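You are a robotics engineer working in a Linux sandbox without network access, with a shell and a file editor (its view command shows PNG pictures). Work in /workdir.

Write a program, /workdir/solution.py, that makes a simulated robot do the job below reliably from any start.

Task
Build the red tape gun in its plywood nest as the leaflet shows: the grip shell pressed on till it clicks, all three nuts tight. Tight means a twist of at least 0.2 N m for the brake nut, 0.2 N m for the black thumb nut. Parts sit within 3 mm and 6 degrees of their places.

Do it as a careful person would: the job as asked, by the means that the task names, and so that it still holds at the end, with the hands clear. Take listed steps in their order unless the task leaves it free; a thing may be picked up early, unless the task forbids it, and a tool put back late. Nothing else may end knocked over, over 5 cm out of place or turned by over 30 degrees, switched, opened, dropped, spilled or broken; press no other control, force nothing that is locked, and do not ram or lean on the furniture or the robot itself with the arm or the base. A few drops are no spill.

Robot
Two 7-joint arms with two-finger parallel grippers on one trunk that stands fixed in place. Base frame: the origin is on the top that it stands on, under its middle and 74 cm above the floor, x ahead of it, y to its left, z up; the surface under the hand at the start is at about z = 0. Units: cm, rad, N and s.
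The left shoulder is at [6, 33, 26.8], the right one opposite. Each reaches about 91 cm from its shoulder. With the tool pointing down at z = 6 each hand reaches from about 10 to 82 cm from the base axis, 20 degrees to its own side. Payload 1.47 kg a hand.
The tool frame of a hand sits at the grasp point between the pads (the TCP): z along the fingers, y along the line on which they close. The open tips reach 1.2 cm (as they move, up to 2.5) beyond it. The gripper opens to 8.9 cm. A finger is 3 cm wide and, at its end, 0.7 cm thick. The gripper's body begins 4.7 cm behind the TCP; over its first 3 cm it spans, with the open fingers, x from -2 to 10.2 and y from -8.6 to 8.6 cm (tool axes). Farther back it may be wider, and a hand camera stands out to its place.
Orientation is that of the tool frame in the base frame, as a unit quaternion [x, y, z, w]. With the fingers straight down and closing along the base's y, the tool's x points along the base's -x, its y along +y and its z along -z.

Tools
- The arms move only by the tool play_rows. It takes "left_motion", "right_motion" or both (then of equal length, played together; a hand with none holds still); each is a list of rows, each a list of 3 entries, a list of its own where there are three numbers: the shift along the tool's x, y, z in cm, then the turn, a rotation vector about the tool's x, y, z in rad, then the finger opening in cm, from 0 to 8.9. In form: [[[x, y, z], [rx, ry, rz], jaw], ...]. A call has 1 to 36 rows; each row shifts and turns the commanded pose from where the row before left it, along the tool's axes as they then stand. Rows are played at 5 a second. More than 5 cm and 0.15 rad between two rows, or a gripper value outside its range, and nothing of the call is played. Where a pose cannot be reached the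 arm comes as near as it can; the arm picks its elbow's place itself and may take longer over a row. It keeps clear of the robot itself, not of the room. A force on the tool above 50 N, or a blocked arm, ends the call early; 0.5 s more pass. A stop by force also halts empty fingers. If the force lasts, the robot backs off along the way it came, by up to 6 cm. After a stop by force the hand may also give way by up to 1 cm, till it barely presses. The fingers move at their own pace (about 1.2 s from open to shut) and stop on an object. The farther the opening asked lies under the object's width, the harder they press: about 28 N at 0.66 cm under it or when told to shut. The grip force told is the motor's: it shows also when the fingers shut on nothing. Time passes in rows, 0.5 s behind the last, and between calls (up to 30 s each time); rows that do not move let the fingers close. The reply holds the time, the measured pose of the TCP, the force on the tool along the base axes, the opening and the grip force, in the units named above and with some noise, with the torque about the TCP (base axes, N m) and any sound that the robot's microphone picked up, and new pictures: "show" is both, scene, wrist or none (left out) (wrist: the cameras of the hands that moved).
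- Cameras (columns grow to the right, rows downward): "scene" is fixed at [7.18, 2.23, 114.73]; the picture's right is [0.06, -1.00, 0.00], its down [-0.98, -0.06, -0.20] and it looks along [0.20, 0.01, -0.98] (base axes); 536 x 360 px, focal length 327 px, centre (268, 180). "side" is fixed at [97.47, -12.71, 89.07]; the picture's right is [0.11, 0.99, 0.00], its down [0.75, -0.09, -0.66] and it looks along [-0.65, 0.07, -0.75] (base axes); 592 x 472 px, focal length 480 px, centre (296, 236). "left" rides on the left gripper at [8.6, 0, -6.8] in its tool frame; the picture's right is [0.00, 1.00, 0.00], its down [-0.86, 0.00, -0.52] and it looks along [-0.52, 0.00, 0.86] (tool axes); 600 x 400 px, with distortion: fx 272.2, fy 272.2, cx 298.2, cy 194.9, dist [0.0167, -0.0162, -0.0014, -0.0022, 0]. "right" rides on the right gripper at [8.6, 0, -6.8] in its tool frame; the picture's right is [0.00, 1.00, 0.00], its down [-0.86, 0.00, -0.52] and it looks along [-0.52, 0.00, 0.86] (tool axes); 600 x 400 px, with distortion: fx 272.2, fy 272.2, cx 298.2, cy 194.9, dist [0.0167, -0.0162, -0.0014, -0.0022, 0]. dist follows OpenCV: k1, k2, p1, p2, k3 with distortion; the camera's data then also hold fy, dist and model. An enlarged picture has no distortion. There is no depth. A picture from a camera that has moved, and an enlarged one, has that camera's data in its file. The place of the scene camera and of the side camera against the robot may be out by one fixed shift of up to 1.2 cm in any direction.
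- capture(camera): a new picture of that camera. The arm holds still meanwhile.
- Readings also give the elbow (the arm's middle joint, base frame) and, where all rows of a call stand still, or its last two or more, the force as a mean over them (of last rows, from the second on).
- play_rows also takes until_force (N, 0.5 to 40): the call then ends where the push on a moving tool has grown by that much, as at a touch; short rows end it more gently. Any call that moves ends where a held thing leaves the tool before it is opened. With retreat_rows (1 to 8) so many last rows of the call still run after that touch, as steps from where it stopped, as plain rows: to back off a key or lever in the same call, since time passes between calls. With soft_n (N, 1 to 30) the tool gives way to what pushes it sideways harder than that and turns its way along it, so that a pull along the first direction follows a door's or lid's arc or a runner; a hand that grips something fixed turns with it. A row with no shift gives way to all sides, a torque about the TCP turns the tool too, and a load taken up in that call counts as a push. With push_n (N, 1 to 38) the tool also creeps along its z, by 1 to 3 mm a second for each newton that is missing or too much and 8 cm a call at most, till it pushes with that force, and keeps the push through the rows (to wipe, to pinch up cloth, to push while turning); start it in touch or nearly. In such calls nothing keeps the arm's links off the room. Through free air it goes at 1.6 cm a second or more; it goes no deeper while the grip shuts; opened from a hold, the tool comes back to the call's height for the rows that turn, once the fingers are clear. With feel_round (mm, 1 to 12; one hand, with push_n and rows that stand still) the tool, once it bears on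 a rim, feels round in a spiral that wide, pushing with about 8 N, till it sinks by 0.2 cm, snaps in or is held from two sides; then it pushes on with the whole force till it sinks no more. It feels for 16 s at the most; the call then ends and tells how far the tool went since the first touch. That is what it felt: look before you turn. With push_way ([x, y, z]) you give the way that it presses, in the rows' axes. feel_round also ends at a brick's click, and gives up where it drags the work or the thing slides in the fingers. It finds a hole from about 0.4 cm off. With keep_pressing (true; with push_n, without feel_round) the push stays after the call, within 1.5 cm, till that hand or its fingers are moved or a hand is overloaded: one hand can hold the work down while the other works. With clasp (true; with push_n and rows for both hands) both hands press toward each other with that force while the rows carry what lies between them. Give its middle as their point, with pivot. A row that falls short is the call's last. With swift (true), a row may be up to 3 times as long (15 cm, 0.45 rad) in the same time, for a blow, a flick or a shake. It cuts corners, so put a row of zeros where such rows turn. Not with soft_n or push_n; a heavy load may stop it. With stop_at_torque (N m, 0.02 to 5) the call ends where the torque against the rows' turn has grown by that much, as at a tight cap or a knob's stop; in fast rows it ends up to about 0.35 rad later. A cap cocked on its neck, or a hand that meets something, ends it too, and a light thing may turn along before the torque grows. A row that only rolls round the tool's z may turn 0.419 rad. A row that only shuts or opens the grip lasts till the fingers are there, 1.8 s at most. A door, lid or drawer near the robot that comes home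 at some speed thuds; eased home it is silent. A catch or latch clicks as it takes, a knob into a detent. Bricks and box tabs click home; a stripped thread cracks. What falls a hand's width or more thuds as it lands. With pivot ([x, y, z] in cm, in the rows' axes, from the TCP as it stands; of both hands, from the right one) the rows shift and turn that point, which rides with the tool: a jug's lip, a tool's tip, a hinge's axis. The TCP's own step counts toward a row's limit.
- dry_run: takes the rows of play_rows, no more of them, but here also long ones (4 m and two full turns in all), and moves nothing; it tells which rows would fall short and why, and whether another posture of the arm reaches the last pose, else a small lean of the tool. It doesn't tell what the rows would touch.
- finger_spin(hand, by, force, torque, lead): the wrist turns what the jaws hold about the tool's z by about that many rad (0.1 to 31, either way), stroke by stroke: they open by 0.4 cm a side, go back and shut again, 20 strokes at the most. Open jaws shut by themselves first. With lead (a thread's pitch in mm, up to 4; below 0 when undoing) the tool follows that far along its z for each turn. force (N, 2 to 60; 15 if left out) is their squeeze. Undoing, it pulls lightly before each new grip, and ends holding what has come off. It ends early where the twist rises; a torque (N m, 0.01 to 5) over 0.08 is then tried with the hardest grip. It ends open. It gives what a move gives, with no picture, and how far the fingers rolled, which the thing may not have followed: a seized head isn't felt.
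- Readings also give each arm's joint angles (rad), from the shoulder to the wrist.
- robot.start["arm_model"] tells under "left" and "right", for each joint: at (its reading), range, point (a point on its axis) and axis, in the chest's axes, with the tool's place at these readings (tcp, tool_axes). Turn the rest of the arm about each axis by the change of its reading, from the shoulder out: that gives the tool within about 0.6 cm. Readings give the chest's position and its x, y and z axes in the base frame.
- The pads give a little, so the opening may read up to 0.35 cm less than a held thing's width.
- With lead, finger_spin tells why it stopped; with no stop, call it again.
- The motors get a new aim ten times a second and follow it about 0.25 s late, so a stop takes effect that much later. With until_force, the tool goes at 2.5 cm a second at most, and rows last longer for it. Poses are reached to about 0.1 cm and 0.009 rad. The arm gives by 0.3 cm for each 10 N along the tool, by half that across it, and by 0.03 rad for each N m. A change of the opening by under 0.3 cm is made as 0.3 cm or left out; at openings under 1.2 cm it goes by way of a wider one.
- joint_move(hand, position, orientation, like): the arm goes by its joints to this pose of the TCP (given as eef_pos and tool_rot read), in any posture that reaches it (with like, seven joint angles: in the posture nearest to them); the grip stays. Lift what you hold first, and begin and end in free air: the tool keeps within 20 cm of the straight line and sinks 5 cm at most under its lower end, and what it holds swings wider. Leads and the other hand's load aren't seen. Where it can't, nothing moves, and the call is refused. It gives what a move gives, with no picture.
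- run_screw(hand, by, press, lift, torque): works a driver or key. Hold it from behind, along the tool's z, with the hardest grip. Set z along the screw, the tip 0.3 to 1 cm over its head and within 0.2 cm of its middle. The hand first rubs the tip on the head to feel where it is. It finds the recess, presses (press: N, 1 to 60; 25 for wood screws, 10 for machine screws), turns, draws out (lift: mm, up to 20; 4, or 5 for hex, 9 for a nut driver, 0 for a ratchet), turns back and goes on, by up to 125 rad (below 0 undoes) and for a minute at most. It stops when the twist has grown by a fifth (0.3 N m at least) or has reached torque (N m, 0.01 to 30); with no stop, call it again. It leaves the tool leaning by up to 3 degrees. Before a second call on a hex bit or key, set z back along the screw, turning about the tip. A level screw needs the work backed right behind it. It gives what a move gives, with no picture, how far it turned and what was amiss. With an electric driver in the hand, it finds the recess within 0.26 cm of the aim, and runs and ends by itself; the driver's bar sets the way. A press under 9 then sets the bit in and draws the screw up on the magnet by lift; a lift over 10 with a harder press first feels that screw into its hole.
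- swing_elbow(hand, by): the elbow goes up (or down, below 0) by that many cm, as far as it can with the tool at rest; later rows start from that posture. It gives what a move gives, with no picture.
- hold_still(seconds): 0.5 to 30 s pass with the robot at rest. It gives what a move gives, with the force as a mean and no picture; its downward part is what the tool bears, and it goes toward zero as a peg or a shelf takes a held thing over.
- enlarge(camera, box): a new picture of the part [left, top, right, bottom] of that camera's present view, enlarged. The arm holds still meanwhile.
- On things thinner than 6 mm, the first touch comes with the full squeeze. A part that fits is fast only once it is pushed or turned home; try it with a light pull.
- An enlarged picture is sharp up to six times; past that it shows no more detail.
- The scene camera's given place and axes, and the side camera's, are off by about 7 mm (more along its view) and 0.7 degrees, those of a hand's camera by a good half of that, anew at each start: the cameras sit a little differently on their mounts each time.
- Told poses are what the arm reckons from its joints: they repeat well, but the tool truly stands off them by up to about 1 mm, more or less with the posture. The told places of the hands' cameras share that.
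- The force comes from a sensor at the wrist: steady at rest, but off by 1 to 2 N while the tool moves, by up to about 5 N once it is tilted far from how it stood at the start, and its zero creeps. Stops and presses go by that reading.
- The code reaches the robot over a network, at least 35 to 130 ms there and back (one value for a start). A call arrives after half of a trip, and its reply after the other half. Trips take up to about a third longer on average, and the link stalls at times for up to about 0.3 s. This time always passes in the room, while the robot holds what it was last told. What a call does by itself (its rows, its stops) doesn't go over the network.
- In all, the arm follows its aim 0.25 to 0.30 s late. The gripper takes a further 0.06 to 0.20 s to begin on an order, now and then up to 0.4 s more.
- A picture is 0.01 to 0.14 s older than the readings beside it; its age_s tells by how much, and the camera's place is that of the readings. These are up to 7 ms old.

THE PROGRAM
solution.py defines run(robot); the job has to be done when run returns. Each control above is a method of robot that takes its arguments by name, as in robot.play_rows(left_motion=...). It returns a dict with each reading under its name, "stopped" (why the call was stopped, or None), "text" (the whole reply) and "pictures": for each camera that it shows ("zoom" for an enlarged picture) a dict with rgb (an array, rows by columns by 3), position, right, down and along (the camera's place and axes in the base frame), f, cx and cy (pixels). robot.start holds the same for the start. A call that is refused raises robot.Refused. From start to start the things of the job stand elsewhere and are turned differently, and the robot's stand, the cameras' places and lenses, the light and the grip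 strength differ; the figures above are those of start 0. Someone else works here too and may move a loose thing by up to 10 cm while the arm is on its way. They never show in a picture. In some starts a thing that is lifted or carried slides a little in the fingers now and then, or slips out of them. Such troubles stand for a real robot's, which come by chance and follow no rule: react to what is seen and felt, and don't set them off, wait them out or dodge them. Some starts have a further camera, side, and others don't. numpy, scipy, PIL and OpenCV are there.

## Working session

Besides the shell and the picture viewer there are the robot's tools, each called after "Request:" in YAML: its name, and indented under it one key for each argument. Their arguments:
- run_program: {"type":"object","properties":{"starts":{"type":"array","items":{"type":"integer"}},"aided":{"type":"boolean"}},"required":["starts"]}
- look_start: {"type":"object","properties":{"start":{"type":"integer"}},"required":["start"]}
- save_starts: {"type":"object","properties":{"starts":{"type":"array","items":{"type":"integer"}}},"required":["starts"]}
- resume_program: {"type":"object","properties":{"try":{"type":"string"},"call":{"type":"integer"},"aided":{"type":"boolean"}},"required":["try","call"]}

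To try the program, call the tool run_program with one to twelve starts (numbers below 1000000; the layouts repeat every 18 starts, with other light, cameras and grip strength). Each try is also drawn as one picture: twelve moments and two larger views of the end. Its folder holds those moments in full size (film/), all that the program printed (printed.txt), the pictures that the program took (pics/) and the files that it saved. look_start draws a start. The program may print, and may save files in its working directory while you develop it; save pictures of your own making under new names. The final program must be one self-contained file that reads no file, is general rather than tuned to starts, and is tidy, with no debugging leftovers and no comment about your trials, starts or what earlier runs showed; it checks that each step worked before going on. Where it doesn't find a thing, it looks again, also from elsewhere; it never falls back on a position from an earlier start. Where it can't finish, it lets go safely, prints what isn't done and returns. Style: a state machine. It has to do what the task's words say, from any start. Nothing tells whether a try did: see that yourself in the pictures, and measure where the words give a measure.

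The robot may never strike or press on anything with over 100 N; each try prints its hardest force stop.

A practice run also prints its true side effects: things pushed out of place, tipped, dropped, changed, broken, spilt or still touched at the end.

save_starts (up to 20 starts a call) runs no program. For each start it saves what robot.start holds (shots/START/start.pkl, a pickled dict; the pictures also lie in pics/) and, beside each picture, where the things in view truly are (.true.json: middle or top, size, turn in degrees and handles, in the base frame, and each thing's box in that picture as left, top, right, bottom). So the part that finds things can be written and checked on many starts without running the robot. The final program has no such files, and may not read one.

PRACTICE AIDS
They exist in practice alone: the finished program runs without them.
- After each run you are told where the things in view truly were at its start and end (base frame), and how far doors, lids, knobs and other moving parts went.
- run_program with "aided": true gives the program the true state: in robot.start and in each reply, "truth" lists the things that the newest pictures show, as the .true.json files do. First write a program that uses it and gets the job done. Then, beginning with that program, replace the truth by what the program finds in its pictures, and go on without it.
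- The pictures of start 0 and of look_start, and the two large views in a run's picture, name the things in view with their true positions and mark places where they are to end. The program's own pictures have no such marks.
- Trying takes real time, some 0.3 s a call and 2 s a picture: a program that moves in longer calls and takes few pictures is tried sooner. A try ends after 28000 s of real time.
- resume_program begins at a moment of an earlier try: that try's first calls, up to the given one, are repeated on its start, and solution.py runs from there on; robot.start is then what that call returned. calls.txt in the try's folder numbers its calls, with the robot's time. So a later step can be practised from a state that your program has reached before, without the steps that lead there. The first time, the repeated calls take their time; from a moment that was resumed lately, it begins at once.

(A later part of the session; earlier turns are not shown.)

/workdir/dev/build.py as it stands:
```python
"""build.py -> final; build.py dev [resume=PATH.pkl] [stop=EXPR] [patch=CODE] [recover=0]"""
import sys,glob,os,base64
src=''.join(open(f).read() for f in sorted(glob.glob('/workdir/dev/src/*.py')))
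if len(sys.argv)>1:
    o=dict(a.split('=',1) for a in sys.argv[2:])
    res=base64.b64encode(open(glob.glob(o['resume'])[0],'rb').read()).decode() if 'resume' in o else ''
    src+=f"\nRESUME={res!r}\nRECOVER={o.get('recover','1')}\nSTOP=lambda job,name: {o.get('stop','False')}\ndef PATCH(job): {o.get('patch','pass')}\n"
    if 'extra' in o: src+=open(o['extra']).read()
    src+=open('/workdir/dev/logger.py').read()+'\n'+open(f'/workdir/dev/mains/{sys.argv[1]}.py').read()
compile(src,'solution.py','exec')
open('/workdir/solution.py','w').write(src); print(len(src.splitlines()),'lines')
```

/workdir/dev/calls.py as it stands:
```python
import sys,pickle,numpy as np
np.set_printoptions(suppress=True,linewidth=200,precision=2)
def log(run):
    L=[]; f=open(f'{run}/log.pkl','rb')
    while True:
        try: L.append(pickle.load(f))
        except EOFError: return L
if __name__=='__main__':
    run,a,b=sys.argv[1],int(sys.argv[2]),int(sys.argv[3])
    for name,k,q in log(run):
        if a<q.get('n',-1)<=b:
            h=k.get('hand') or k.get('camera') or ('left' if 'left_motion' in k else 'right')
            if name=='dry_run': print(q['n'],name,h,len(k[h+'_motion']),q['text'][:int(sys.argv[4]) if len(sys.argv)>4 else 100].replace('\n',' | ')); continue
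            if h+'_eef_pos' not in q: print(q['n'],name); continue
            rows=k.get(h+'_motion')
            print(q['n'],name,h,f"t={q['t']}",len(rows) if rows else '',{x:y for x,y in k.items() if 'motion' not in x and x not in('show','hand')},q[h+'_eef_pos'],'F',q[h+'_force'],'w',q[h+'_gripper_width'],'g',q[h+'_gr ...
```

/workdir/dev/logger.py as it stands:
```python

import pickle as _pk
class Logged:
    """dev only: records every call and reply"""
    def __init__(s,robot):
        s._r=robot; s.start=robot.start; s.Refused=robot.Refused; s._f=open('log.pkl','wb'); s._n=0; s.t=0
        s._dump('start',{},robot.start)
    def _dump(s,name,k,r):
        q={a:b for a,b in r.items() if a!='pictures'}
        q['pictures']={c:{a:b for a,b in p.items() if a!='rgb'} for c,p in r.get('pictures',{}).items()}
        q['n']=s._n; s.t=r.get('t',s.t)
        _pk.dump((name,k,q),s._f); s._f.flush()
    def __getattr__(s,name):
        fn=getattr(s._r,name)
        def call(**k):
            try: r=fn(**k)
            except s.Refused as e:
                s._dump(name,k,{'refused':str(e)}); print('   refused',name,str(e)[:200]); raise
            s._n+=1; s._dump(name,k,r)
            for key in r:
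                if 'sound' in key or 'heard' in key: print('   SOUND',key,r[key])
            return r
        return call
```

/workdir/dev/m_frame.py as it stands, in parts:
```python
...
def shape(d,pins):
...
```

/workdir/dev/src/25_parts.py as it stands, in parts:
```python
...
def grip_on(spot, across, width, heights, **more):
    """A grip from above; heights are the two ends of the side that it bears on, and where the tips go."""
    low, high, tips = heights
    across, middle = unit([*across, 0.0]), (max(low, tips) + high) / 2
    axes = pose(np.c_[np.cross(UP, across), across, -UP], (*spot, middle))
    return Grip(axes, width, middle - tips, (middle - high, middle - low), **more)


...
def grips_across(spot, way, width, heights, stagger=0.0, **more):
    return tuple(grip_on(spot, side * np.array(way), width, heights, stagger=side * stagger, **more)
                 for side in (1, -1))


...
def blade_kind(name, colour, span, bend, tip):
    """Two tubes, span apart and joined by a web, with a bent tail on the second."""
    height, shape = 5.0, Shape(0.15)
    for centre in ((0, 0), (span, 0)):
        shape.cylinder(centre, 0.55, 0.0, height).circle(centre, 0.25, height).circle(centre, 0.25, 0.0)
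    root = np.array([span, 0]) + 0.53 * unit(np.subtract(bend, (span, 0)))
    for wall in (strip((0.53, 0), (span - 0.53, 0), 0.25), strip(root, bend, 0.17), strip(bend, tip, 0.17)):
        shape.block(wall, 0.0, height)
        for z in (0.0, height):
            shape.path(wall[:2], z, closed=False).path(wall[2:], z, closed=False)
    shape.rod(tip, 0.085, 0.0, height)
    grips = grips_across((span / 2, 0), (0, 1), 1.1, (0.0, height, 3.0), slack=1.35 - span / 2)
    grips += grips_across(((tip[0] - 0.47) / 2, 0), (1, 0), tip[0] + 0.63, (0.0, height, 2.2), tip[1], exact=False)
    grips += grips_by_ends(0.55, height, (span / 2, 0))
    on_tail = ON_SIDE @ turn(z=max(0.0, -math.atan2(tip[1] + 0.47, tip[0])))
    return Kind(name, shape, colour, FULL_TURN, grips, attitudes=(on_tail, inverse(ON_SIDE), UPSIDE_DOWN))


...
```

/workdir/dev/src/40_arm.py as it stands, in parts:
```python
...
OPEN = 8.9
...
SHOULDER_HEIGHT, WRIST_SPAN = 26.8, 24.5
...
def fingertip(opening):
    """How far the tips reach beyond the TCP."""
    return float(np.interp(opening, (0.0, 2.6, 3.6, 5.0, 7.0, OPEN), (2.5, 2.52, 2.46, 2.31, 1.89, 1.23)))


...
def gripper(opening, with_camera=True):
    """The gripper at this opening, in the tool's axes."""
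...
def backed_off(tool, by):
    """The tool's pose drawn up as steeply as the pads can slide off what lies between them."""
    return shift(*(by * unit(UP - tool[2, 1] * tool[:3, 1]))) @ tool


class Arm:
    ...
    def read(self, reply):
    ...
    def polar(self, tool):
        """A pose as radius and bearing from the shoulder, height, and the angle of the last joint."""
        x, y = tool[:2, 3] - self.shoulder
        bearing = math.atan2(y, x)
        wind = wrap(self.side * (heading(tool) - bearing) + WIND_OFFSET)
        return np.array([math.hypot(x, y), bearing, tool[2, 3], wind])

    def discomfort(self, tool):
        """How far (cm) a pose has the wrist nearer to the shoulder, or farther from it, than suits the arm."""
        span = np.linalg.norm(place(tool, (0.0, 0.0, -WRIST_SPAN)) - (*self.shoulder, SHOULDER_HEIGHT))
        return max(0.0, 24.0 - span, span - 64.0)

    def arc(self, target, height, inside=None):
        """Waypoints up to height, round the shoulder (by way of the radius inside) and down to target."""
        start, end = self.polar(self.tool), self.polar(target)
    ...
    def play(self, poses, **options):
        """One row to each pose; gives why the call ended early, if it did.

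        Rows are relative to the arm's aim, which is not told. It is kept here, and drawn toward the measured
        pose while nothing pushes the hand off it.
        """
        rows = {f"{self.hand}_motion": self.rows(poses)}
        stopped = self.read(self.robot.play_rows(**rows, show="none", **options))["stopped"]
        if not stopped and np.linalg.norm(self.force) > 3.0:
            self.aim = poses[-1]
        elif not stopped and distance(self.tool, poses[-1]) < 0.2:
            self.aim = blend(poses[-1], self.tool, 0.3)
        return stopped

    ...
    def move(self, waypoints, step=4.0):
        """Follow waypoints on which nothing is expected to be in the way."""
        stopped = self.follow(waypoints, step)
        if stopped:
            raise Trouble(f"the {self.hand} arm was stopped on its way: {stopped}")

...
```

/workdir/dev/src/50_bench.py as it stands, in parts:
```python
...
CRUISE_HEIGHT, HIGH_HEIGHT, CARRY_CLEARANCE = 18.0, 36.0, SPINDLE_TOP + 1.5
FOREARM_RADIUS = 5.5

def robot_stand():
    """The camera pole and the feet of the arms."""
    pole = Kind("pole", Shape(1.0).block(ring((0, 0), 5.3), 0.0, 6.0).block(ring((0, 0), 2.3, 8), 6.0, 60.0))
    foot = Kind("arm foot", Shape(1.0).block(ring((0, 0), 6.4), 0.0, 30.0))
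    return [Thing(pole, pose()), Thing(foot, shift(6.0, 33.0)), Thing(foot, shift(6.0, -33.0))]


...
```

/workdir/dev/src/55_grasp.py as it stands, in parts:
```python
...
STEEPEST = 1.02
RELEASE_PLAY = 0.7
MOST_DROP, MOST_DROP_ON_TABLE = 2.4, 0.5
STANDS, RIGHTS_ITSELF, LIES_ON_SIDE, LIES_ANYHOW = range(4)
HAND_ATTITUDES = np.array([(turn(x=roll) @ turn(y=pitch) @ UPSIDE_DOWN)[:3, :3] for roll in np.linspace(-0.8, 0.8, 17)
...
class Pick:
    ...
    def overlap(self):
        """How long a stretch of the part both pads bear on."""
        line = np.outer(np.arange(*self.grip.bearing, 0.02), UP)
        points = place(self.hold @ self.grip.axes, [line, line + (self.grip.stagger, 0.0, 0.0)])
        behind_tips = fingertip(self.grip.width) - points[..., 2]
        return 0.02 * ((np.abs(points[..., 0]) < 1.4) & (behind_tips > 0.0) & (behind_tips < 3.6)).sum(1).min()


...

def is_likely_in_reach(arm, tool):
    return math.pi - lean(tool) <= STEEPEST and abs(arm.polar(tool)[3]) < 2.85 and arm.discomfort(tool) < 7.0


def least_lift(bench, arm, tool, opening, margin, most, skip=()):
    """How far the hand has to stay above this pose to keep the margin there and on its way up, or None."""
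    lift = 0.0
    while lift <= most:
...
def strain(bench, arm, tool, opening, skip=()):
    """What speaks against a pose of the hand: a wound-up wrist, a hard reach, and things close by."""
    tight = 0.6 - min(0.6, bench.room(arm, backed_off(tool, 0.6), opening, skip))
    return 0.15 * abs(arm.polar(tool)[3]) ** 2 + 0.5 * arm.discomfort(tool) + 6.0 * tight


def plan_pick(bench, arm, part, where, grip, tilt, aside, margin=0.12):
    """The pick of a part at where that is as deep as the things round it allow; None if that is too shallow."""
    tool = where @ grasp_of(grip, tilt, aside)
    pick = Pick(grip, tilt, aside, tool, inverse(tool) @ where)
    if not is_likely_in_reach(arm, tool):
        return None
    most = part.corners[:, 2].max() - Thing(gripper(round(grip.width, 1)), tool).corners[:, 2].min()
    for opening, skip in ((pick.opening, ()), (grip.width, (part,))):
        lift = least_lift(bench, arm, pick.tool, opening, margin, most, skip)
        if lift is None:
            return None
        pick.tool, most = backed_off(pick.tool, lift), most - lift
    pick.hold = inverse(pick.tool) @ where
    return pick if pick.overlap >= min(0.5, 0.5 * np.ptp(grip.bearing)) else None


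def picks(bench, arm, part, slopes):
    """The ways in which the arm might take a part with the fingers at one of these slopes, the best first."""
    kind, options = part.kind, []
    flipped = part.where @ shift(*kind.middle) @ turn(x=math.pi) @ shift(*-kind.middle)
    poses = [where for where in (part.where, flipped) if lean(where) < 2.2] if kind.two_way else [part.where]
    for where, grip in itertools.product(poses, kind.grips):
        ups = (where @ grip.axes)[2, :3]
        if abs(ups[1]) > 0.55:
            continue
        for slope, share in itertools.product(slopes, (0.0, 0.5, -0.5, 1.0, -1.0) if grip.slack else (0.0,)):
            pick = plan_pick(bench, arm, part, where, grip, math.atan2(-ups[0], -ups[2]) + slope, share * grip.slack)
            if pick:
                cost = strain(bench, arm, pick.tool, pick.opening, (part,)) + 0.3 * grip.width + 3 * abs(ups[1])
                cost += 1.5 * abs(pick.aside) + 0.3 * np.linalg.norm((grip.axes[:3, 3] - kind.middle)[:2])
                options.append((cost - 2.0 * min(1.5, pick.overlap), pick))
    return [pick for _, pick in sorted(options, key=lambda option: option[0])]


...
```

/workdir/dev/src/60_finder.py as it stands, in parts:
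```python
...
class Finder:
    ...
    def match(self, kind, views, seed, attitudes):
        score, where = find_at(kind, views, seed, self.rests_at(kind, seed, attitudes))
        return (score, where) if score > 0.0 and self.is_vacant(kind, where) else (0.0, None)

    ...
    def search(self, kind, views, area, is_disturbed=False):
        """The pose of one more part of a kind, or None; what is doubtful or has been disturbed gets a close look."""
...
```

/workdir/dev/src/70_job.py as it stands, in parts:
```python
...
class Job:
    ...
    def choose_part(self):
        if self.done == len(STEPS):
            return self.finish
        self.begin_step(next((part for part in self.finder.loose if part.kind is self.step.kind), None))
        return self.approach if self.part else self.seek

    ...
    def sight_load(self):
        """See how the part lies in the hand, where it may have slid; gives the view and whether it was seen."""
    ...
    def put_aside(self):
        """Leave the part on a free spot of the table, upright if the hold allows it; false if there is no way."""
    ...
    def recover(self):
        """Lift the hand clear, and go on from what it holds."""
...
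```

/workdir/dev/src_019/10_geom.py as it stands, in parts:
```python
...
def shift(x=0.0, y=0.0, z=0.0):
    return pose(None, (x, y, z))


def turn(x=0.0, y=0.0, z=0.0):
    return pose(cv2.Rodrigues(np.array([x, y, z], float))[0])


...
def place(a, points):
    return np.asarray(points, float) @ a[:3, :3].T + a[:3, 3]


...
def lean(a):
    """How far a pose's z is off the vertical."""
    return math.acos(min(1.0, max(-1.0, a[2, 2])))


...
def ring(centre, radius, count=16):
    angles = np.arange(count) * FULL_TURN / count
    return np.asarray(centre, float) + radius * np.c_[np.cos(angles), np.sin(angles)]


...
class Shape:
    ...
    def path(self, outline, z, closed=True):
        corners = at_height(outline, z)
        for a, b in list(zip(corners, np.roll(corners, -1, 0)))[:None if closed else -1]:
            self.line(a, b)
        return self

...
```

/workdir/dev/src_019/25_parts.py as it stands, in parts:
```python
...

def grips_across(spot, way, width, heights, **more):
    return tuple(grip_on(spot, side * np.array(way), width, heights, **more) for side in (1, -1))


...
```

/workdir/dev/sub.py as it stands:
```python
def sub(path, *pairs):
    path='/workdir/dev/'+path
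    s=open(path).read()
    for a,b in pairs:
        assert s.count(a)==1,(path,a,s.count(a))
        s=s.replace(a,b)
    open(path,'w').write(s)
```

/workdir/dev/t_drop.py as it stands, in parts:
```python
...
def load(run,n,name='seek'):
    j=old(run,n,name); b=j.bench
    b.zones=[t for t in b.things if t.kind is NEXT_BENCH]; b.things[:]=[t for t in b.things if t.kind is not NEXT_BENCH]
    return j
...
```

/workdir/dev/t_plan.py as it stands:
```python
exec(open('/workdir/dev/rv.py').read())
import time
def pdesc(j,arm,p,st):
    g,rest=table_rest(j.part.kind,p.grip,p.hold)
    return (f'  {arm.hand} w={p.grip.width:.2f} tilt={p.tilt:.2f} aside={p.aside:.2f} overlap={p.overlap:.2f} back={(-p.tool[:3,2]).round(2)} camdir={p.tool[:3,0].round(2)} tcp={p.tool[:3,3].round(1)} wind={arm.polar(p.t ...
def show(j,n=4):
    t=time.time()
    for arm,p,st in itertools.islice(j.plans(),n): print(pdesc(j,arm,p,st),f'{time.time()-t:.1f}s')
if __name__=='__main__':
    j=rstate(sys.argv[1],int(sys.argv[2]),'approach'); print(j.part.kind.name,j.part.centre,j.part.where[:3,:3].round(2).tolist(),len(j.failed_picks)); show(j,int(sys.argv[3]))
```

```bash
cd /workdir && python - <<'EOF'
import re,glob
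for run in sorted(glob.glob('runs/0[12][069]_start*')):
    try: L=open(run+'/out.txt').read().splitlines()
    except: continue
    out=[]
    for i,l in enumerate(L):
        m=re.match(r'\[(\d+) .*\] (align|set_down) (.*)',l)
        if m and i+2<len(L) and 'fit' in L[i+2]:
            f=re.search(r's=(\S+) d=\[(.*?)\] r=\[(.*?)\]',L[i+2]); f1=re.search(r's=(\S+)',L[i+1])
            if not f: continue
            d=[float(x) for x in f[2].split()]; r=[float(x) for x in f[3].split()]
            out.append(f"{m[3].split()[-1]}:{d[0]:.2f},{d[2]:.2f},{r[1]:.2f}"+('*' if abs(d[2])>0.15 or abs(d[0])>0.2 or abs(r[1])>0.06 else ''))
        if 'held thing left' in l and l.startswith('TROUBLE'): out.append('SLIP('+l.split()[2]+')')
    print(run,' '.join(out))
EOF
```

```text
runs/016_start1 shell:0.09,-0.13,0.03 wiper:-0.10,0.10,0.00 guide:-0.06,0.05,0.00 roller:-0.01,0.01,0.00 sleeve:-0.06,-0.04,0.00 sleeve:0.06,0.04,0.00 plate:0.00,0.05,-0.01 nut:-0.07,0.01,-0.01
runs/016_start2 
runs/016_start3 shell:0.05,0.01,0.03 wiper:0.00,-0.00,-0.01 guide:-0.13,0.27,-0.05* roller:-0.02,-0.00,0.00 sleeve:0.00,0.00,0.00
runs/016_start4 shell:0.15,-0.13,0.03 SLIP(left) wiper:-0.03,0.05,-0.00 guide:-0.13,0.07,-0.00 roller:-0.06,0.01,0.00 sleeve:-0.06,0.06,0.01 sleeve:-0.07,0.19,0.00* plate:-0.26,0.31,-0.02* nut:-0.09,-0.02,-0.01 nut:-0.03,-0.14,0.00 nut:0.02,-0.02,-0.00 nut:0.01,-0.01,-0.00
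runs/016_start5 shell:0.08,-0.15,0.03 wiper:0.07,0.05,0.08* guide:0.04,0.01,0.01 roller:0.02,0.01,0.00 sleeve:-0.01,0.04,0.00 sleeve:-0.00,-0.00,0.00 plate:-0.22,0.18,-0.02* nut:-0.11,0.08,-0.01 nut:-0.15,0.10,-0.01 pad:0.01,0.00,0.01 hub:-0.01,-0.01,0.02 roll:0.02,0.01,-0.00 spring:-0.16,0.15,0.03 washer:0.05,-0.04,-0.00 nut:-0.05,0.04,-0.01 nut:-0.06,0.04,-0.02 nut:-0.07,0.05,-0.02 nut:-0.06,0.04,-0.02
runs/016_start8 
runs/019_start1 
runs/019_start3 shell:0.08,-0.10,0.03 wiper:-0.07,0.11,-0.01 SLIP(guide)
runs/019_start6 SLIP(shell)
runs/019_start8 shell:0.08,-0.05,0.01 wiper:0.00,0.33,0.03* wiper:-0.04,0.05,0.01 wiper:-0.05,0.04,0.00 guide:0.07,-0.05,0.00 roller:0.01,0.02,0.00 roller:-0.03,0.01,-0.01 sleeve:0.04,-0.03,0.00 sleeve:-0.00,0.00,-0.01 sleeve:-0.01,0.06,0.01 plate:-0.04,0.03,-0.00 nut:-0.06,0.05,-0.01 nut:-0.08,0.09,-0.00 pad:0.06,-0.05,0.00 hub:-0.02,-0.04,0.04 roll:-0.04,0.22,-0.00* spring:-0.45,0.47,0.10* washer:-0.03,-0.05,-0.00 washer:-0.00,0.01,-0.00 nut:-0.07,0.12,-0.01
runs/020_start1 shell:0.07,-0.15,0.03 wiper:-0.13,0.13,0.00 guide:-0.02,0.03,0.01 roller:-0.08,0.08,0.00 sleeve:-0.06,0.03,-0.00 sleeve:0.01,0.04,-0.00 plate:0.02,0.03,-0.00 nut:-0.09,0.08,-0.01 nut:0.05,-0.04,0.00 nut:-0.12,0.11,-0.01 pad:-0.03,0.04,-0.00 hub:-0.05,0.04,0.02 roll:-0.04,-0.03,0.01 spring:-0.30,0.30,-0.00* washer:0.03,-0.05,-0.00 nut:-0.03,0.04,-0.00
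runs/020_start3 shell:0.11,-0.15,0.05 wiper:-0.02,0.02,-0.01 guide:-0.03,0.05,-0.00 roller:-0.05,0.02,-0.00 sleeve:-0.02,0.04,0.00 sleeve:-0.02,0.02,-0.01 sleeve:-0.02,0.02,0.00 plate:0.05,0.04,-0.01 nut:-0.16,0.13,-0.00 nut:-0.11,0.08,0.00 pad:-0.03,0.05,-0.00 hub:-0.04,0.05,0.01 roll:-0.04,0.00,-0.00 spring:-0.17,0.02,-0.10* washer:-0.01,0.03,-0.00 nut:-0.05,0.09,-0.00
runs/020_start6 shell:0.14,-0.17,0.04* wiper:0.02,-0.04,0.00
runs/020_start8 shell:0.03,-0.01,0.02 wiper:-0.07,0.29,0.05* wiper:-0.02,0.04,0.01 guide:0.06,0.10,-0.05 roller:-0.04,0.05,0.00 sleeve:-0.02,0.08,0.01 sleeve:-0.02,0.01,0.01 sleeve:-0.08,0.02,0.01 plate:-0.02,0.01,0.00 nut:-0.05,0.04,-0.01 nut:-0.12,0.09,0.00 pad:-0.00,0.02,-0.00 SLIP(pad) pad:-0.08,0.17,0.03* hub:-0.03,-0.04,0.04 roll:-0.06,0.04,-0.01 roll:-0.03,0.02,-0.00 spring:-0.22,0.24,0.02* spring:-0.28,0.16,0.01* washer:-0.06,0.03,-0.00 SLIP(washer) SLIP(washer)
```

```bash
cd /workdir && python - <<'EOF'
import sys; sys.path.insert(0,'dev')
from sub import sub
sub('src/40_arm.py',
("""    def discomfort(self, tool):
        \"\"\"How far (cm) a pose has the wrist nearer to the shoulder, or farther from it, than suits the arm.\"\"\"
        span = np.linalg.norm(place(tool, (0.0, 0.0, -WRIST_SPAN)) - (*self.shoulder, SHOULDER_HEIGHT))
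        return max(0.0, 24.0 - span, span - 64.0)
""","""    def discomfort(self, tool):
        \"\"\"How far a pose has the wrist from where it suits the arm: 0 there, and 1 at about the limit of its reach.\"\"\"
        wrist = place(tool, (0.0, 0.0, -WRIST_SPAN))
        span = np.linalg.norm(wrist - (*self.shoulder, SHOULDER_HEIGHT))
        from_other = np.linalg.norm(wrist[:2] - self.shoulder * [1, -1])
        return max(0.0, (25.0 - span) / 5.0, (span - 64.0) / 7.0, (20.0 - from_other) / 3.5)
"""),
("""        stopped = self.read(self.robot.play_rows(**rows, show="none", **options))["stopped"]
""","""        reply = self.read(self.robot.play_rows(**rows, show="none", **options))
        stopped = reply["stopped"] or next((f"{key}: {reply[key]}" for key in reply if "out of reach" in key), None)
"""))
sub('src/55_grasp.py',
("""def is_likely_in_reach(arm, tool):
    return math.pi - lean(tool) <= STEEPEST and abs(arm.polar(tool)[3]) < 2.85 and arm.discomfort(tool) < 7.0
""","""def is_likely_in_reach(arm, tool):
    \"\"\"Whether the arm can be expected to take a pose; it keeps off its feet as if the fingers were wide open.\"\"\"
    if math.pi - lean(tool) > STEEPEST or abs(arm.polar(tool)[3]) > 2.85 or arm.discomfort(tool) > 1.0:
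        return False
    hand = place(tool, gripper(OPEN).shape.skin)[:, :2]
    return all(np.linalg.norm(hand - arm.shoulder * [1, side], axis=1).min() > FOOT_RADIUS + 0.3 for side in (1, -1))
"""),
("0.5 * arm.discomfort(tool)","3.5 * arm.discomfort(tool)"),
("""    if not is_likely_in_reach(arm, tool):
        return None
    most = part""","""    if not is_likely_in_reach(arm, backed_off(tool, 1.0)):
        return None
    if np.ptp(grip.bearing) < THIN:
        margin = THIN_MARGIN
    most = part"""),
("""RELEASE_PLAY = 0.7
""","""RELEASE_PLAY = 0.7
THIN, THIN_MARGIN = 0.5, -0.05
"""),
("""    flipped = part.where @ shift(*kind.middle) @ turn(x=math.pi) @ shift(*-kind.middle)
    poses = [where for where in (part.where, flipped) if lean(where) < 2.2] if kind.two_way else [part.where]
""","""    poses = [part.where]
    if kind.period < 1.0 and 0.05 < lean(part.where) < 3.0:
        poses = [part.where @ turn(z=math.atan2(part.where[2, 1], part.where[2, 0]))]
    if kind.two_way:
        poses.append(poses[0] @ shift(*kind.middle) @ turn(x=math.pi) @ shift(*-kind.middle))
        poses = [where for where in poses if lean(where) < 2.2]
"""))
sub('src/50_bench.py',("FOREARM_RADIUS = 5.5","FOREARM_RADIUS, FOOT_RADIUS = 5.5, 6.4"),("ring((0, 0), 6.4)","ring((0, 0), FOOT_RADIUS)"))
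sub('src/25_parts.py',
("""    grips += grips_across(((tip[0] - 0.47) / 2, 0), (1, 0), tip[0] + 0.63, (0.0, height, 2.2), tip[1], exact=False)
""","""    for angle in np.arange(-3, 4) * 0.2:
        along, aside = turn(z=-angle)[:2, :2] @ tip
        if abs(aside) < 1.8 and along > np.dot(bend, (math.cos(angle), math.sin(angle))):
            spot = turn(z=angle)[:2, :2] @ ((along - 0.47) / 2, aside / 2)
            grips += grips_across(spot, (math.cos(angle), math.sin(angle)), along + 0.63, (0.0, height, 2.2), aside,
                                  slack=min(1.0, 1.3 - abs(aside) / 2), exact=False)
"""))
EOF
grep -n "stagger" dev/src/*.py
```

```text
dev/src/25_parts.py:13:    The pads bear on the stretch bearing of the z of these axes, one of them stagger further along x, and may sit
dev/src/25_parts.py:20:    stagger: float = 0.0
dev/src/25_parts.py:108:def grips_across(spot, way, width, heights, stagger=0.0, **more):
dev/src/25_parts.py:109:    return tuple(grip_on(spot, side * np.array(way), width, heights, stagger=side * stagger, **more)
dev/src/55_grasp.py:32:        points = place(self.hold @ self.grip.axes, [line, line + (self.grip.stagger, 0.0, 0.0)])
```

```bash
cd /workdir && python - <<'EOF'
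import sys; sys.path.insert(0,'dev')
from sub import sub
sub('src/55_grasp.py',("if kind.period < 1.0 and 0.05","if not kind.period and 0.05"),
("[line, line + (self.grip.stagger, 0.0, 0.0)]","[line + (side * self.grip.stagger, 0, 0) for side in (-0.5, 0.5)]"))
sub('src/25_parts.py',("""def grips_across(spot, way, width, heights, stagger=0.0, **more):
    return tuple(grip_on(spot, side * np.array(way), width, heights, stagger=side * stagger, **more)
                 for side in (1, -1))
""","""def grips_across(spot, way, width, heights, **more):
    return tuple(grip_on(spot, side * np.array(way), width, heights, **more) for side in (1, -1))
"""),
("""        along, aside = turn(z=-angle)[:2, :2] @ tip
        if abs(aside) < 1.8 and along > np.dot(bend, (math.cos(angle), math.sin(angle))):
            spot = turn(z=angle)[:2, :2] @ ((along - 0.47) / 2, aside / 2)
            grips += grips_across(spot, (math.cos(angle), math.sin(angle)), along + 0.63, (0.0, height, 2.2), aside,
                                  slack=min(1.0, 1.3 - abs(aside) / 2), exact=False)
""","""        ways = turn(z=angle)[:2, :2]
        along, aside = tip @ ways
        if abs(aside) < 1.8:
            grips += grips_across(ways @ ((along - 0.47) / 2, aside / 2), ways[:, 0], along + 0.63, (0.0, height, 2.2),
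                                  stagger=aside, exact=False)
"""),
("""    The pads bear on the stretch bearing of the z of these axes, one of them stagger further along x, and may sit
    up to slack off.""","""    The pads bear on the stretch bearing of the z of these axes, at places stagger apart along x, and may sit
    up to slack off."""))
EOF
python dev/t_plan.py runs/020_start6 307 14; python dev/t_plan.py runs/020_start3 509 8;  python dev/t_plan.py runs/020_start8 584 2; sed -i 's/^def old.*//' dev/t_drop.py; sed -i "s/j=old(run,n,name); b=j.bench/j=rstate(run,n,name); j.failed_picks=[]; b=j.bench/" dev/t_drop.py; python dev/t_drop.py | grep -v "cand\|att" | sed -n 8,13p
```

```text
tape guide [14.185 27.758  2.498] [[0.4, -0.91, -0.0], [0.91, 0.4, 0.0], [-0.0, -0.0, 1.0]] 1
  right w=4.54 tilt=-0.30 aside=0.50 overlap=1.44 back=[ 0.27 -0.12  0.96] camdir=[ 0.87 -0.39 -0.3 ] tcp=[15.1 27.4  4.4] wind=2.09 disc=0.6 -> set_down grade 0 0.1s
  right w=4.81 tilt=-0.30 aside=0.50 overlap=2.74 back=[ 0.24 -0.17  0.96] camdir=[ 0.78 -0.55 -0.3 ] tcp=[15.  27.2  4.3] wind=2.29 disc=0.6 -> set_down grade 0 0.1s
  right w=4.91 tilt=-0.30 aside=0.50 overlap=2.86 back=[ 0.2  -0.21  0.96] camdir=[ 0.65 -0.7  -0.3 ] tcp=[14.9 27.2  4.3] wind=2.49 disc=0.6 -> set_down grade 0 0.1s
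  right w=4.91 tilt=-0.30 aside=1.00 overlap=2.68 back=[ 0.2  -0.21  0.96] camdir=[ 0.65 -0.7  -0.3 ] tcp=[15.2 26.8  4.2] wind=2.49 disc=0.5 -> set_down grade 0 0.1s
  right w=4.54 tilt=0.80 aside=-0.50 overlap=1.52 back=[ 0.66 -0.29  0.7 ] camdir=[-0.64  0.28  0.72] tcp=[15.4 27.2  3.9] wind=-1.06 disc=0.0 -> set_down grade 0 0.5s
  right w=4.81 tilt=0.80 aside=-0.50 overlap=2.34 back=[ 0.59 -0.41  0.7 ] camdir=[-0.57  0.4   0.72] tcp=[15.2 27.1  3.9] wind=-0.85 disc=0.0 -> set_down grade 0 0.5s
  right w=4.54 tilt=-0.80 aside=0.00 overlap=1.28 back=[ 0.66 -0.29  0.7 ] camdir=[ 0.64 -0.28 -0.72] tcp=[15.1 27.4  5.5] wind=2.09 disc=0.0 -> set_down grade 0 0.5s
  right w=4.81 tilt=-0.80 aside=0.00 overlap=1.64 back=[ 0.59 -0.41  0.7 ] camdir=[ 0.57 -0.4  -0.72] tcp=[14.9 27.3  5.5] wind=2.29 disc=0.0 -> set_down grade 0 0.5s
  left w=4.83 tilt=-0.80 aside=0.00 overlap=2.72 back=[ 0.38 -0.61  0.7 ] camdir=[ 0.37 -0.59 -0.72] tcp=[14.7 27.2  4.5] wind=-0.18 disc=0.0 -> set_down grade 0 0.9s
  left w=4.81 tilt=-0.80 aside=0.00 overlap=1.64 back=[ 0.59 -0.41  0.7 ] camdir=[ 0.57 -0.4  -0.72] tcp=[14.9 27.3  5.5] wind=0.20 disc=0.0 -> set_down grade 0 0.9s
  left w=4.54 tilt=-0.80 aside=0.00 overlap=1.28 back=[ 0.66 -0.29  0.7 ] camdir=[ 0.64 -0.28 -0.72] tcp=[15.1 27.4  5.5] wind=0.39 disc=0.0 -> set_down grade 0 0.9s
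  left w=4.83 tilt=-0.80 aside=0.50 overlap=2.40 back=[ 0.38 -0.61  0.7 ] camdir=[ 0.37 -0.59 -0.72] tcp=[14.8 26.9  4.5] wind=-0.16 disc=0.0 -> set_down grade 0 0.9s
  right w=4.54 tilt=-0.60 aside=0.00 overlap=2.32 back=[ 0.52 -0.23  0.83] camdir=[ 0.75 -0.33 -0.56] tcp=[14.9 27.4  4.4] wind=2.09 disc=0.0 -> set_down grade 0 1.2s
  right w=4.81 tilt=-0.60 aside=0.00 overlap=2.80 back=[ 0.46 -0.33  0.83] camdir=[ 0.67 -0.48 -0.56] tcp=[14.8 27.4  4.4] wind=2.29 disc=0.0 -> set_down grade 0 1.2s
spacer sleeve [51.118  7.885  0.641] [[-0.01, 0.0, 1.0], [0.99, -0.16, 0.01], [0.16, 0.99, -0.0]] 0
  right w=1.30 tilt=-0.77 aside=0.50 overlap=0.90 back=[-0.72 -0.01  0.7 ] camdir=[0.7  0.01 0.72] tcp=[48.8  7.9  3. ] wind=1.00 disc=0.0 -> set_down grade 0 3.1s
  right w=1.30 tilt=-0.77 aside=1.00 overlap=0.88 back=[-0.72 -0.01  0.7 ] camdir=[0.7  0.01 0.72] tcp=[49.1  7.9  3. ] wind=0.99 disc=0.0 -> set_down grade 0 3.1s
  left w=1.30 tilt=-0.77 aside=0.50 overlap=0.90 back=[-0.72 -0.01  0.7 ] camdir=[0.7  0.01 0.72] tcp=[48.8  7.9  3. ] wind=0.80 disc=0.0 -> set_down grade 0 4.0s
  left w=1.30 tilt=-0.77 aside=1.00 overlap=0.88 back=[-0.72 -0.01  0.7 ] camdir=[0.7  0.01 0.72] tcp=[49.1  7.9  3. ] wind=0.79 disc=0.0 -> set_down grade 0 4.0s
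  right w=1.30 tilt=-0.57 aside=0.50 overlap=0.70 back=[-0.84 -0.01  0.54] camdir=[0.54 0.01 0.84] tcp=[48.5  7.8  2.9] wind=1.00 disc=0.0 -> set_down grade 0 6.2s
  right w=1.30 tilt=-0.57 aside=1.00 overlap=0.96 back=[-0.84 -0.01  0.54] camdir=[0.54 0.01 0.84] tcp=[48.8  7.9  2.7] wind=1.00 disc=0.0 -> set_down grade 0 6.2s
  left w=1.30 tilt=-0.57 aside=0.50 overlap=0.70 back=[-0.84 -0.01  0.54] camdir=[0.54 0.01 0.84] tcp=[48.5  7.8  2.9] wind=0.80 disc=0.0 -> set_down grade 0 6.7s
  left w=1.30 tilt=-0.57 aside=1.00 overlap=0.96 back=[-0.84 -0.01  0.54] camdir=[0.54 0.01 0.84] tcp=[48.8  7.9  2.7] wind=0.80 disc=0.0 -> set_down grade 0 6.7s
brake pad [32.    -1.188  0.206] [[0.13, 0.99, 0.0], [-0.99, 0.13, 0.0], [0.0, -0.0, 1.0]] 0
  right w=3.60 tilt=0.00 aside=0.00 overlap=0.40 back=[-0.  0.  1.] camdir=[ 0.38  0.92 -0.  ] tcp=[32.  -1.2  2.5] wind=-0.04 disc=0.0 -> carry grade 0 2.2s
  right w=3.60 tilt=0.00 aside=0.00 overlap=0.40 back=[-0.  0.  1.] camdir=[0.61 0.79 0.  ] tcp=[32.  -1.2  2.5] wind=0.22 disc=0.0 -> carry grade 0 2.4s
runs/019_start3 tape guide 0.63 [26.02 26.24  1.08] up=[ 0. -1. -0.] 4
  right w=4.54 at=[ 1.7 -0.9] tilt=1.58 aside=0.00 overlap=2.80 slope=0.00 tcp=[25.5 27.2  2.5] head=2.08 -> set_down grade 2 lean 1.58 4.3s
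  right w=4.54 at=[ 1.7 -0.9] tilt=1.58 aside=-0.50 overlap=2.80 slope=0.00 tcp=[25.7 26.8  2.5] head=2.08 -> set_down grade 2 lean 1.58 4.3s
  right w=4.54 at=[ 1.7 -0.9] tilt=1.58 aside=0.50 overlap=2.30 slope=0.00 tcp=[25.2 27.6  2.5] head=2.08 -> set_down grade 2 lean 1.58 4.3s
  right w=4.54 at=[ 1.7 -0.9] tilt=-1.58 aside=0.00 overlap=2.80 slope=0.00 tcp=[25.5 27.2  2.5] head=-1.06 -> set_down grade 2 lean 1.58 4.3s
  left w=4.54 at=[ 1.7 -0.9] tilt=-1.58 aside=0.00 overlap=2.80 slope=0.00 tcp=[25.5 27.2  2.5] head=-1.06 -> set_down grade 2 lean 1.58 4.3s
```

```bash
cd /workdir && ls runs/020_start1/st_* | sed -n 4,8p; cat > dev/exp/thin.py <<'EOF'

def exp(job):
    global THIN_MARGIN
    for idx in (13,9):
        job.done=idx; job.choose_part()
        for margin in (0.12,-0.05,-0.05,0.15,-0.12,-0.05,0.05,-0.05):
            THIN_MARGIN=margin; job.troubles=job.approaches=0
            st=job.approach
            try:
                while st not in (job.carry,job.set_down):
                    NOW['state']=st.__name__; st=st()
                arm=job.arm; NOW['state']='exp'
                print('PICKED',job.part.kind.name,margin,'tips',round(job.pick.tool[2,3]-fingertip(job.pick.grip.width),2),'w',arm.width,arm.tool[:3,3].round(2))
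                job.sight_load(); home=arm.tool
                for k in range(3):
                    arm.move([shift(0,0,6)@home,shift(-8,0,6)@home@turn(z=0.6),shift(0,0,6)@home,shift(0,0,-4)@home,home],step=3.0)
                job.sight_load(); print('KEPT w',arm.width)
                job.put_aside()
            except Trouble as e:
                print('TROUBLE',margin,str(e)[:100]); st=job.recover()
                while st!=job.approach: NOW['state']=st.__name__; st=st()
EOF
python dev/build.py dev resume="runs/020_start1/st_*_choose_part.pkl" extra=dev/exp/thin.py patch='exp(job)' stop=True; ls runs/020_start1/st_*choose_part.pkl | head -1
```

```text
runs/020_start1/st_0045_take_stock.pkl
runs/020_start1/st_0195_approach.pkl
runs/020_start1/st_0195_choose_part.pkl
runs/020_start1/st_0199_locate.pkl
runs/020_start1/st_0202_grasp.pkl
2182 lines
runs/020_start1/st_0195_choose_part.pkl
```

```bash
cd /workdir && python dev/build.py dev resume="runs/020_start1/st_0195_choose_part.pkl" extra=dev/exp/thin.py patch='exp(job)' stop=True
```

```text
2182 lines
```

Request:
resume_program:
  try: "020_start1"
  call: 195
  aided: true

```text
start 1: the program ran to its end; ended at 1209 s after 427 calls; force stops 0; side effects: none; picture: runs/022_start1/film.png
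truly, at the start (base frame, cm): brake pad middle [16.6, 18.2, 2.0], turned -91.0 degrees; tape hub middle [27.0, -44.6, 2.0], turned 173.0 degrees; blue tape roll middle [11.6, -50.3, 2.4], turned -98.0 degrees; brake spring middle [43.3, 1.4, 0.6], turned -105.0 degrees; brass washer middle [16.4, 6.4, 2.0], turned -91.0 degrees; tape guide middle [30.7, 15.3, 3.5], turned 130.0 degrees; tape wiper middle [47.5, 12.1, 2.5], turned -175.0 degrees; rubber roller middle [24.8, 2.8, 3.5], turned -81.0 degrees; spacer sleeve middle [39.9, 24.6, 2.6], turned 43.0 degrees; spacer sleeve middle [41.9, 19.3, 2.6], turned 94.0 degrees; side plate middle [44.2, -43.8, 1.4], turned -96.0 degrees; brake nut middle [22.9, -26.6, 0.8], turned -147.0 degrees; black thumb nut middle [21.9, -34.6, 0.8], turned -35.0 degrees; black thumb nut middle [47.8, -21.5, 0.8], turned -60.0 degrees; grip shell middle [33.1, -58.0, 0.9], turned -81.0 degrees; tape gun leaflet middle [62.3, -11.8, 13.3], turned -90.0 degrees
truly, at the end (base frame, cm): brake pad middle [56.1, -41.1, 0.2], turned 114.0 degrees; tape hub middle [27.0, -44.6, 2.0], turned 173.0 degrees; blue tape roll middle [11.6, -50.3, 2.4], turned -98.0 degrees; brake spring middle [43.3, 1.4, 0.6], turned -105.0 degrees; brass washer middle [41.1, -56.2, 0.2], turned 104.0 degrees; tape guide middle [30.7, 15.3, 3.5], turned 130.0 degrees; tape wiper middle [47.5, 12.1, 2.5], turned -175.0 degrees; rubber roller middle [24.8, 2.8, 3.5], turned -81.0 degrees; spacer sleeve middle [39.9, 24.6, 2.6], turned 43.0 degrees; spacer sleeve middle [41.9, 19.3, 2.6], turned 94.0 degrees; side plate middle [44.2, -43.8, 1.4], turned -96.0 degrees; brake nut middle [22.9, -26.6, 0.8], turned -147.0 degrees; black thumb nut middle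 [21.9, -34.6, 0.8], turned -35.0 degrees; black thumb nut middle [47.8, -21.5, 0.8], turned -60.0 degrees; grip shell middle [33.1, -58.0, 0.9], turned -81.0 degrees; plate rest middle [44.5, -43.9, 0.6], turned -96.0 degrees
TROUBLE 0.15 the brass washer is not between the fingers
TROUBLE 0.15 the brake pad is not between the fingers
TROUBLE 0.05 the brake pad is not between the fingers
 last: choose_part 622
```

```bash
cd /workdir; grep "PICKED\|KEPT\|TROUBLE\|SOUND" runs/022_start1/out.txt | cut -c1-150; grep -A3 "PICKED\|^KEPT" runs/022_start1/out.txt | grep -B0 "fit" | head -0; grep -B2 "^KEPT" runs/022_start1/out.txt | grep fit | sed -n '2~2p' | cut -c1-110
```

```text
PICKED brass washer 0.12 tips 1.5 w 2.2 [16.42  6.37 11.12]
KEPT w 2.2
PICKED brass washer -0.05 tips -0.01 w 2.2 [ 41.2  -56.05   9.59]
KEPT w 2.2
PICKED brass washer -0.05 tips -0.01 w 2.2 [ 40.99 -56.17   9.56]
KEPT w 2.2
TROUBLE 0.15 the brass washer is not between the fingers
PICKED brass washer -0.12 tips -0.08 w 2.16 [ 41.52 -55.15   9.51]
KEPT w 2.16
PICKED brass washer -0.05 tips -0.01 w 2.03 [ 41.   -56.23   9.54]
KEPT w 2.03
PICKED brass washer 0.05 tips 0.09 w 2.16 [ 41.   -56.17   9.6 ]
KEPT w 2.16
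PICKED brass washer -0.05 tips -0.01 w 2.16 [ 41.09 -56.22   9.51]
KEPT w 2.16
PICKED brake pad 0.12 tips 1.74 w 3.47 [17.67 18.03 11.13]
KEPT w 3.47
PICKED brake pad -0.05 tips -0.01 w 3.44 [16.97 -8.21  9.46]
KEPT w 3.44
PICKED brake pad -0.05 tips -0.0 w 3.44 [ 56.01 -40.97   9.5 ]
KEPT w 3.44
TROUBLE 0.15 the brake pad is not between the fingers
PICKED brake pad -0.12 tips -0.08 w 3.44 [18.17 -4.97  9.4 ]
KEPT w 3.44
PICKED brake pad -0.05 tips -0.0 w 3.44 [ 56.01 -41.2    9.46]
KEPT w 3.44
TROUBLE 0.05 the brake pad is not between the fingers
PICKED brake pad -0.05 tips -0.01 w 3.37 [16.72 -5.1   9.45]
KEPT w 3.37
   fit brass washer v3 s=0.63 d=[-0.01 -0.01 -0.  ] r=[ 0.002 -0.003  0.   ]
   fit brass washer v8 s=0.70 d=[-0.05 -0.01  0.06] r=[ 0. -0.  0.]
   fit brass washer v13 s=0.70 d=[-0.06 -0.01  0.07] r=[ 0.   -0.01  0.  ]
   fit brass washer v26 s=0.60 d=[-0.05 -0.01  0.02] r=[-0.002 -0.004 -0.   ]
   fit brass washer v31 s=0.64 d=[ 0.02 -0.01 -0.  ] r=[ 0.002  0.006 -0.   ]
   fit brass washer v36 s=0.69 d=[-0.02 -0.01 -0.  ] r=[ 0.003 -0.005  0.   ]
   fit brass washer v41 s=0.60 d=[ 0.09 -0.01 -0.02] r=[0.001 0.001 0.   ]
   fit brake pad v46 s=0.67 d=[-0.03 -0.05  0.06] r=[ 0.004 -0.005 -0.003]
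   fit brake pad v59 s=0.70 d=[-0.02 -0.01  0.01] r=[ 0.001 -0.006  0.   ]
   fit brake pad v64 s=0.61 d=[-0.02 -0.01 -0.02] r=[ 0.005 -0.007  0.   ]
   fit brake pad v77 s=0.69 d=[-0.02 -0.01  0.04] r=[ 0.002 -0.003  0.   ]
   fit brake pad v82 s=0.63 d=[-0.08 -0.    0.05] r=[ 0.001 -0.005  0.   ]
   fit brake pad v95 s=0.64 d=[-0.02 -0.01  0.04] r=[ 0.002 -0.004  0.   ]
```

```bash
cd /workdir && python - <<'EOF'
import sys; sys.path.insert(0,'dev')
from sub import sub
sub('src/55_grasp.py',("THIN, THIN_MARGIN = 0.5, -0.05","THIN, THIN_MARGIN = 0.5, -0.1"),
("(behind_tips > 0.0)","(behind_tips > 0.1)"),
("""    \"\"\"The pick of a part at where that is as deep as the things round it allow; None if that is too shallow.\"\"\"
""","""    \"\"\"The pick of a part at where that is as deep as the things round it allow; None if that is too shallow.

    A thin part needs the tips right down on what it lies on.
    \"\"\"
"""))
EOF
python dev/build.py dev
```

```text
2164 lines
```

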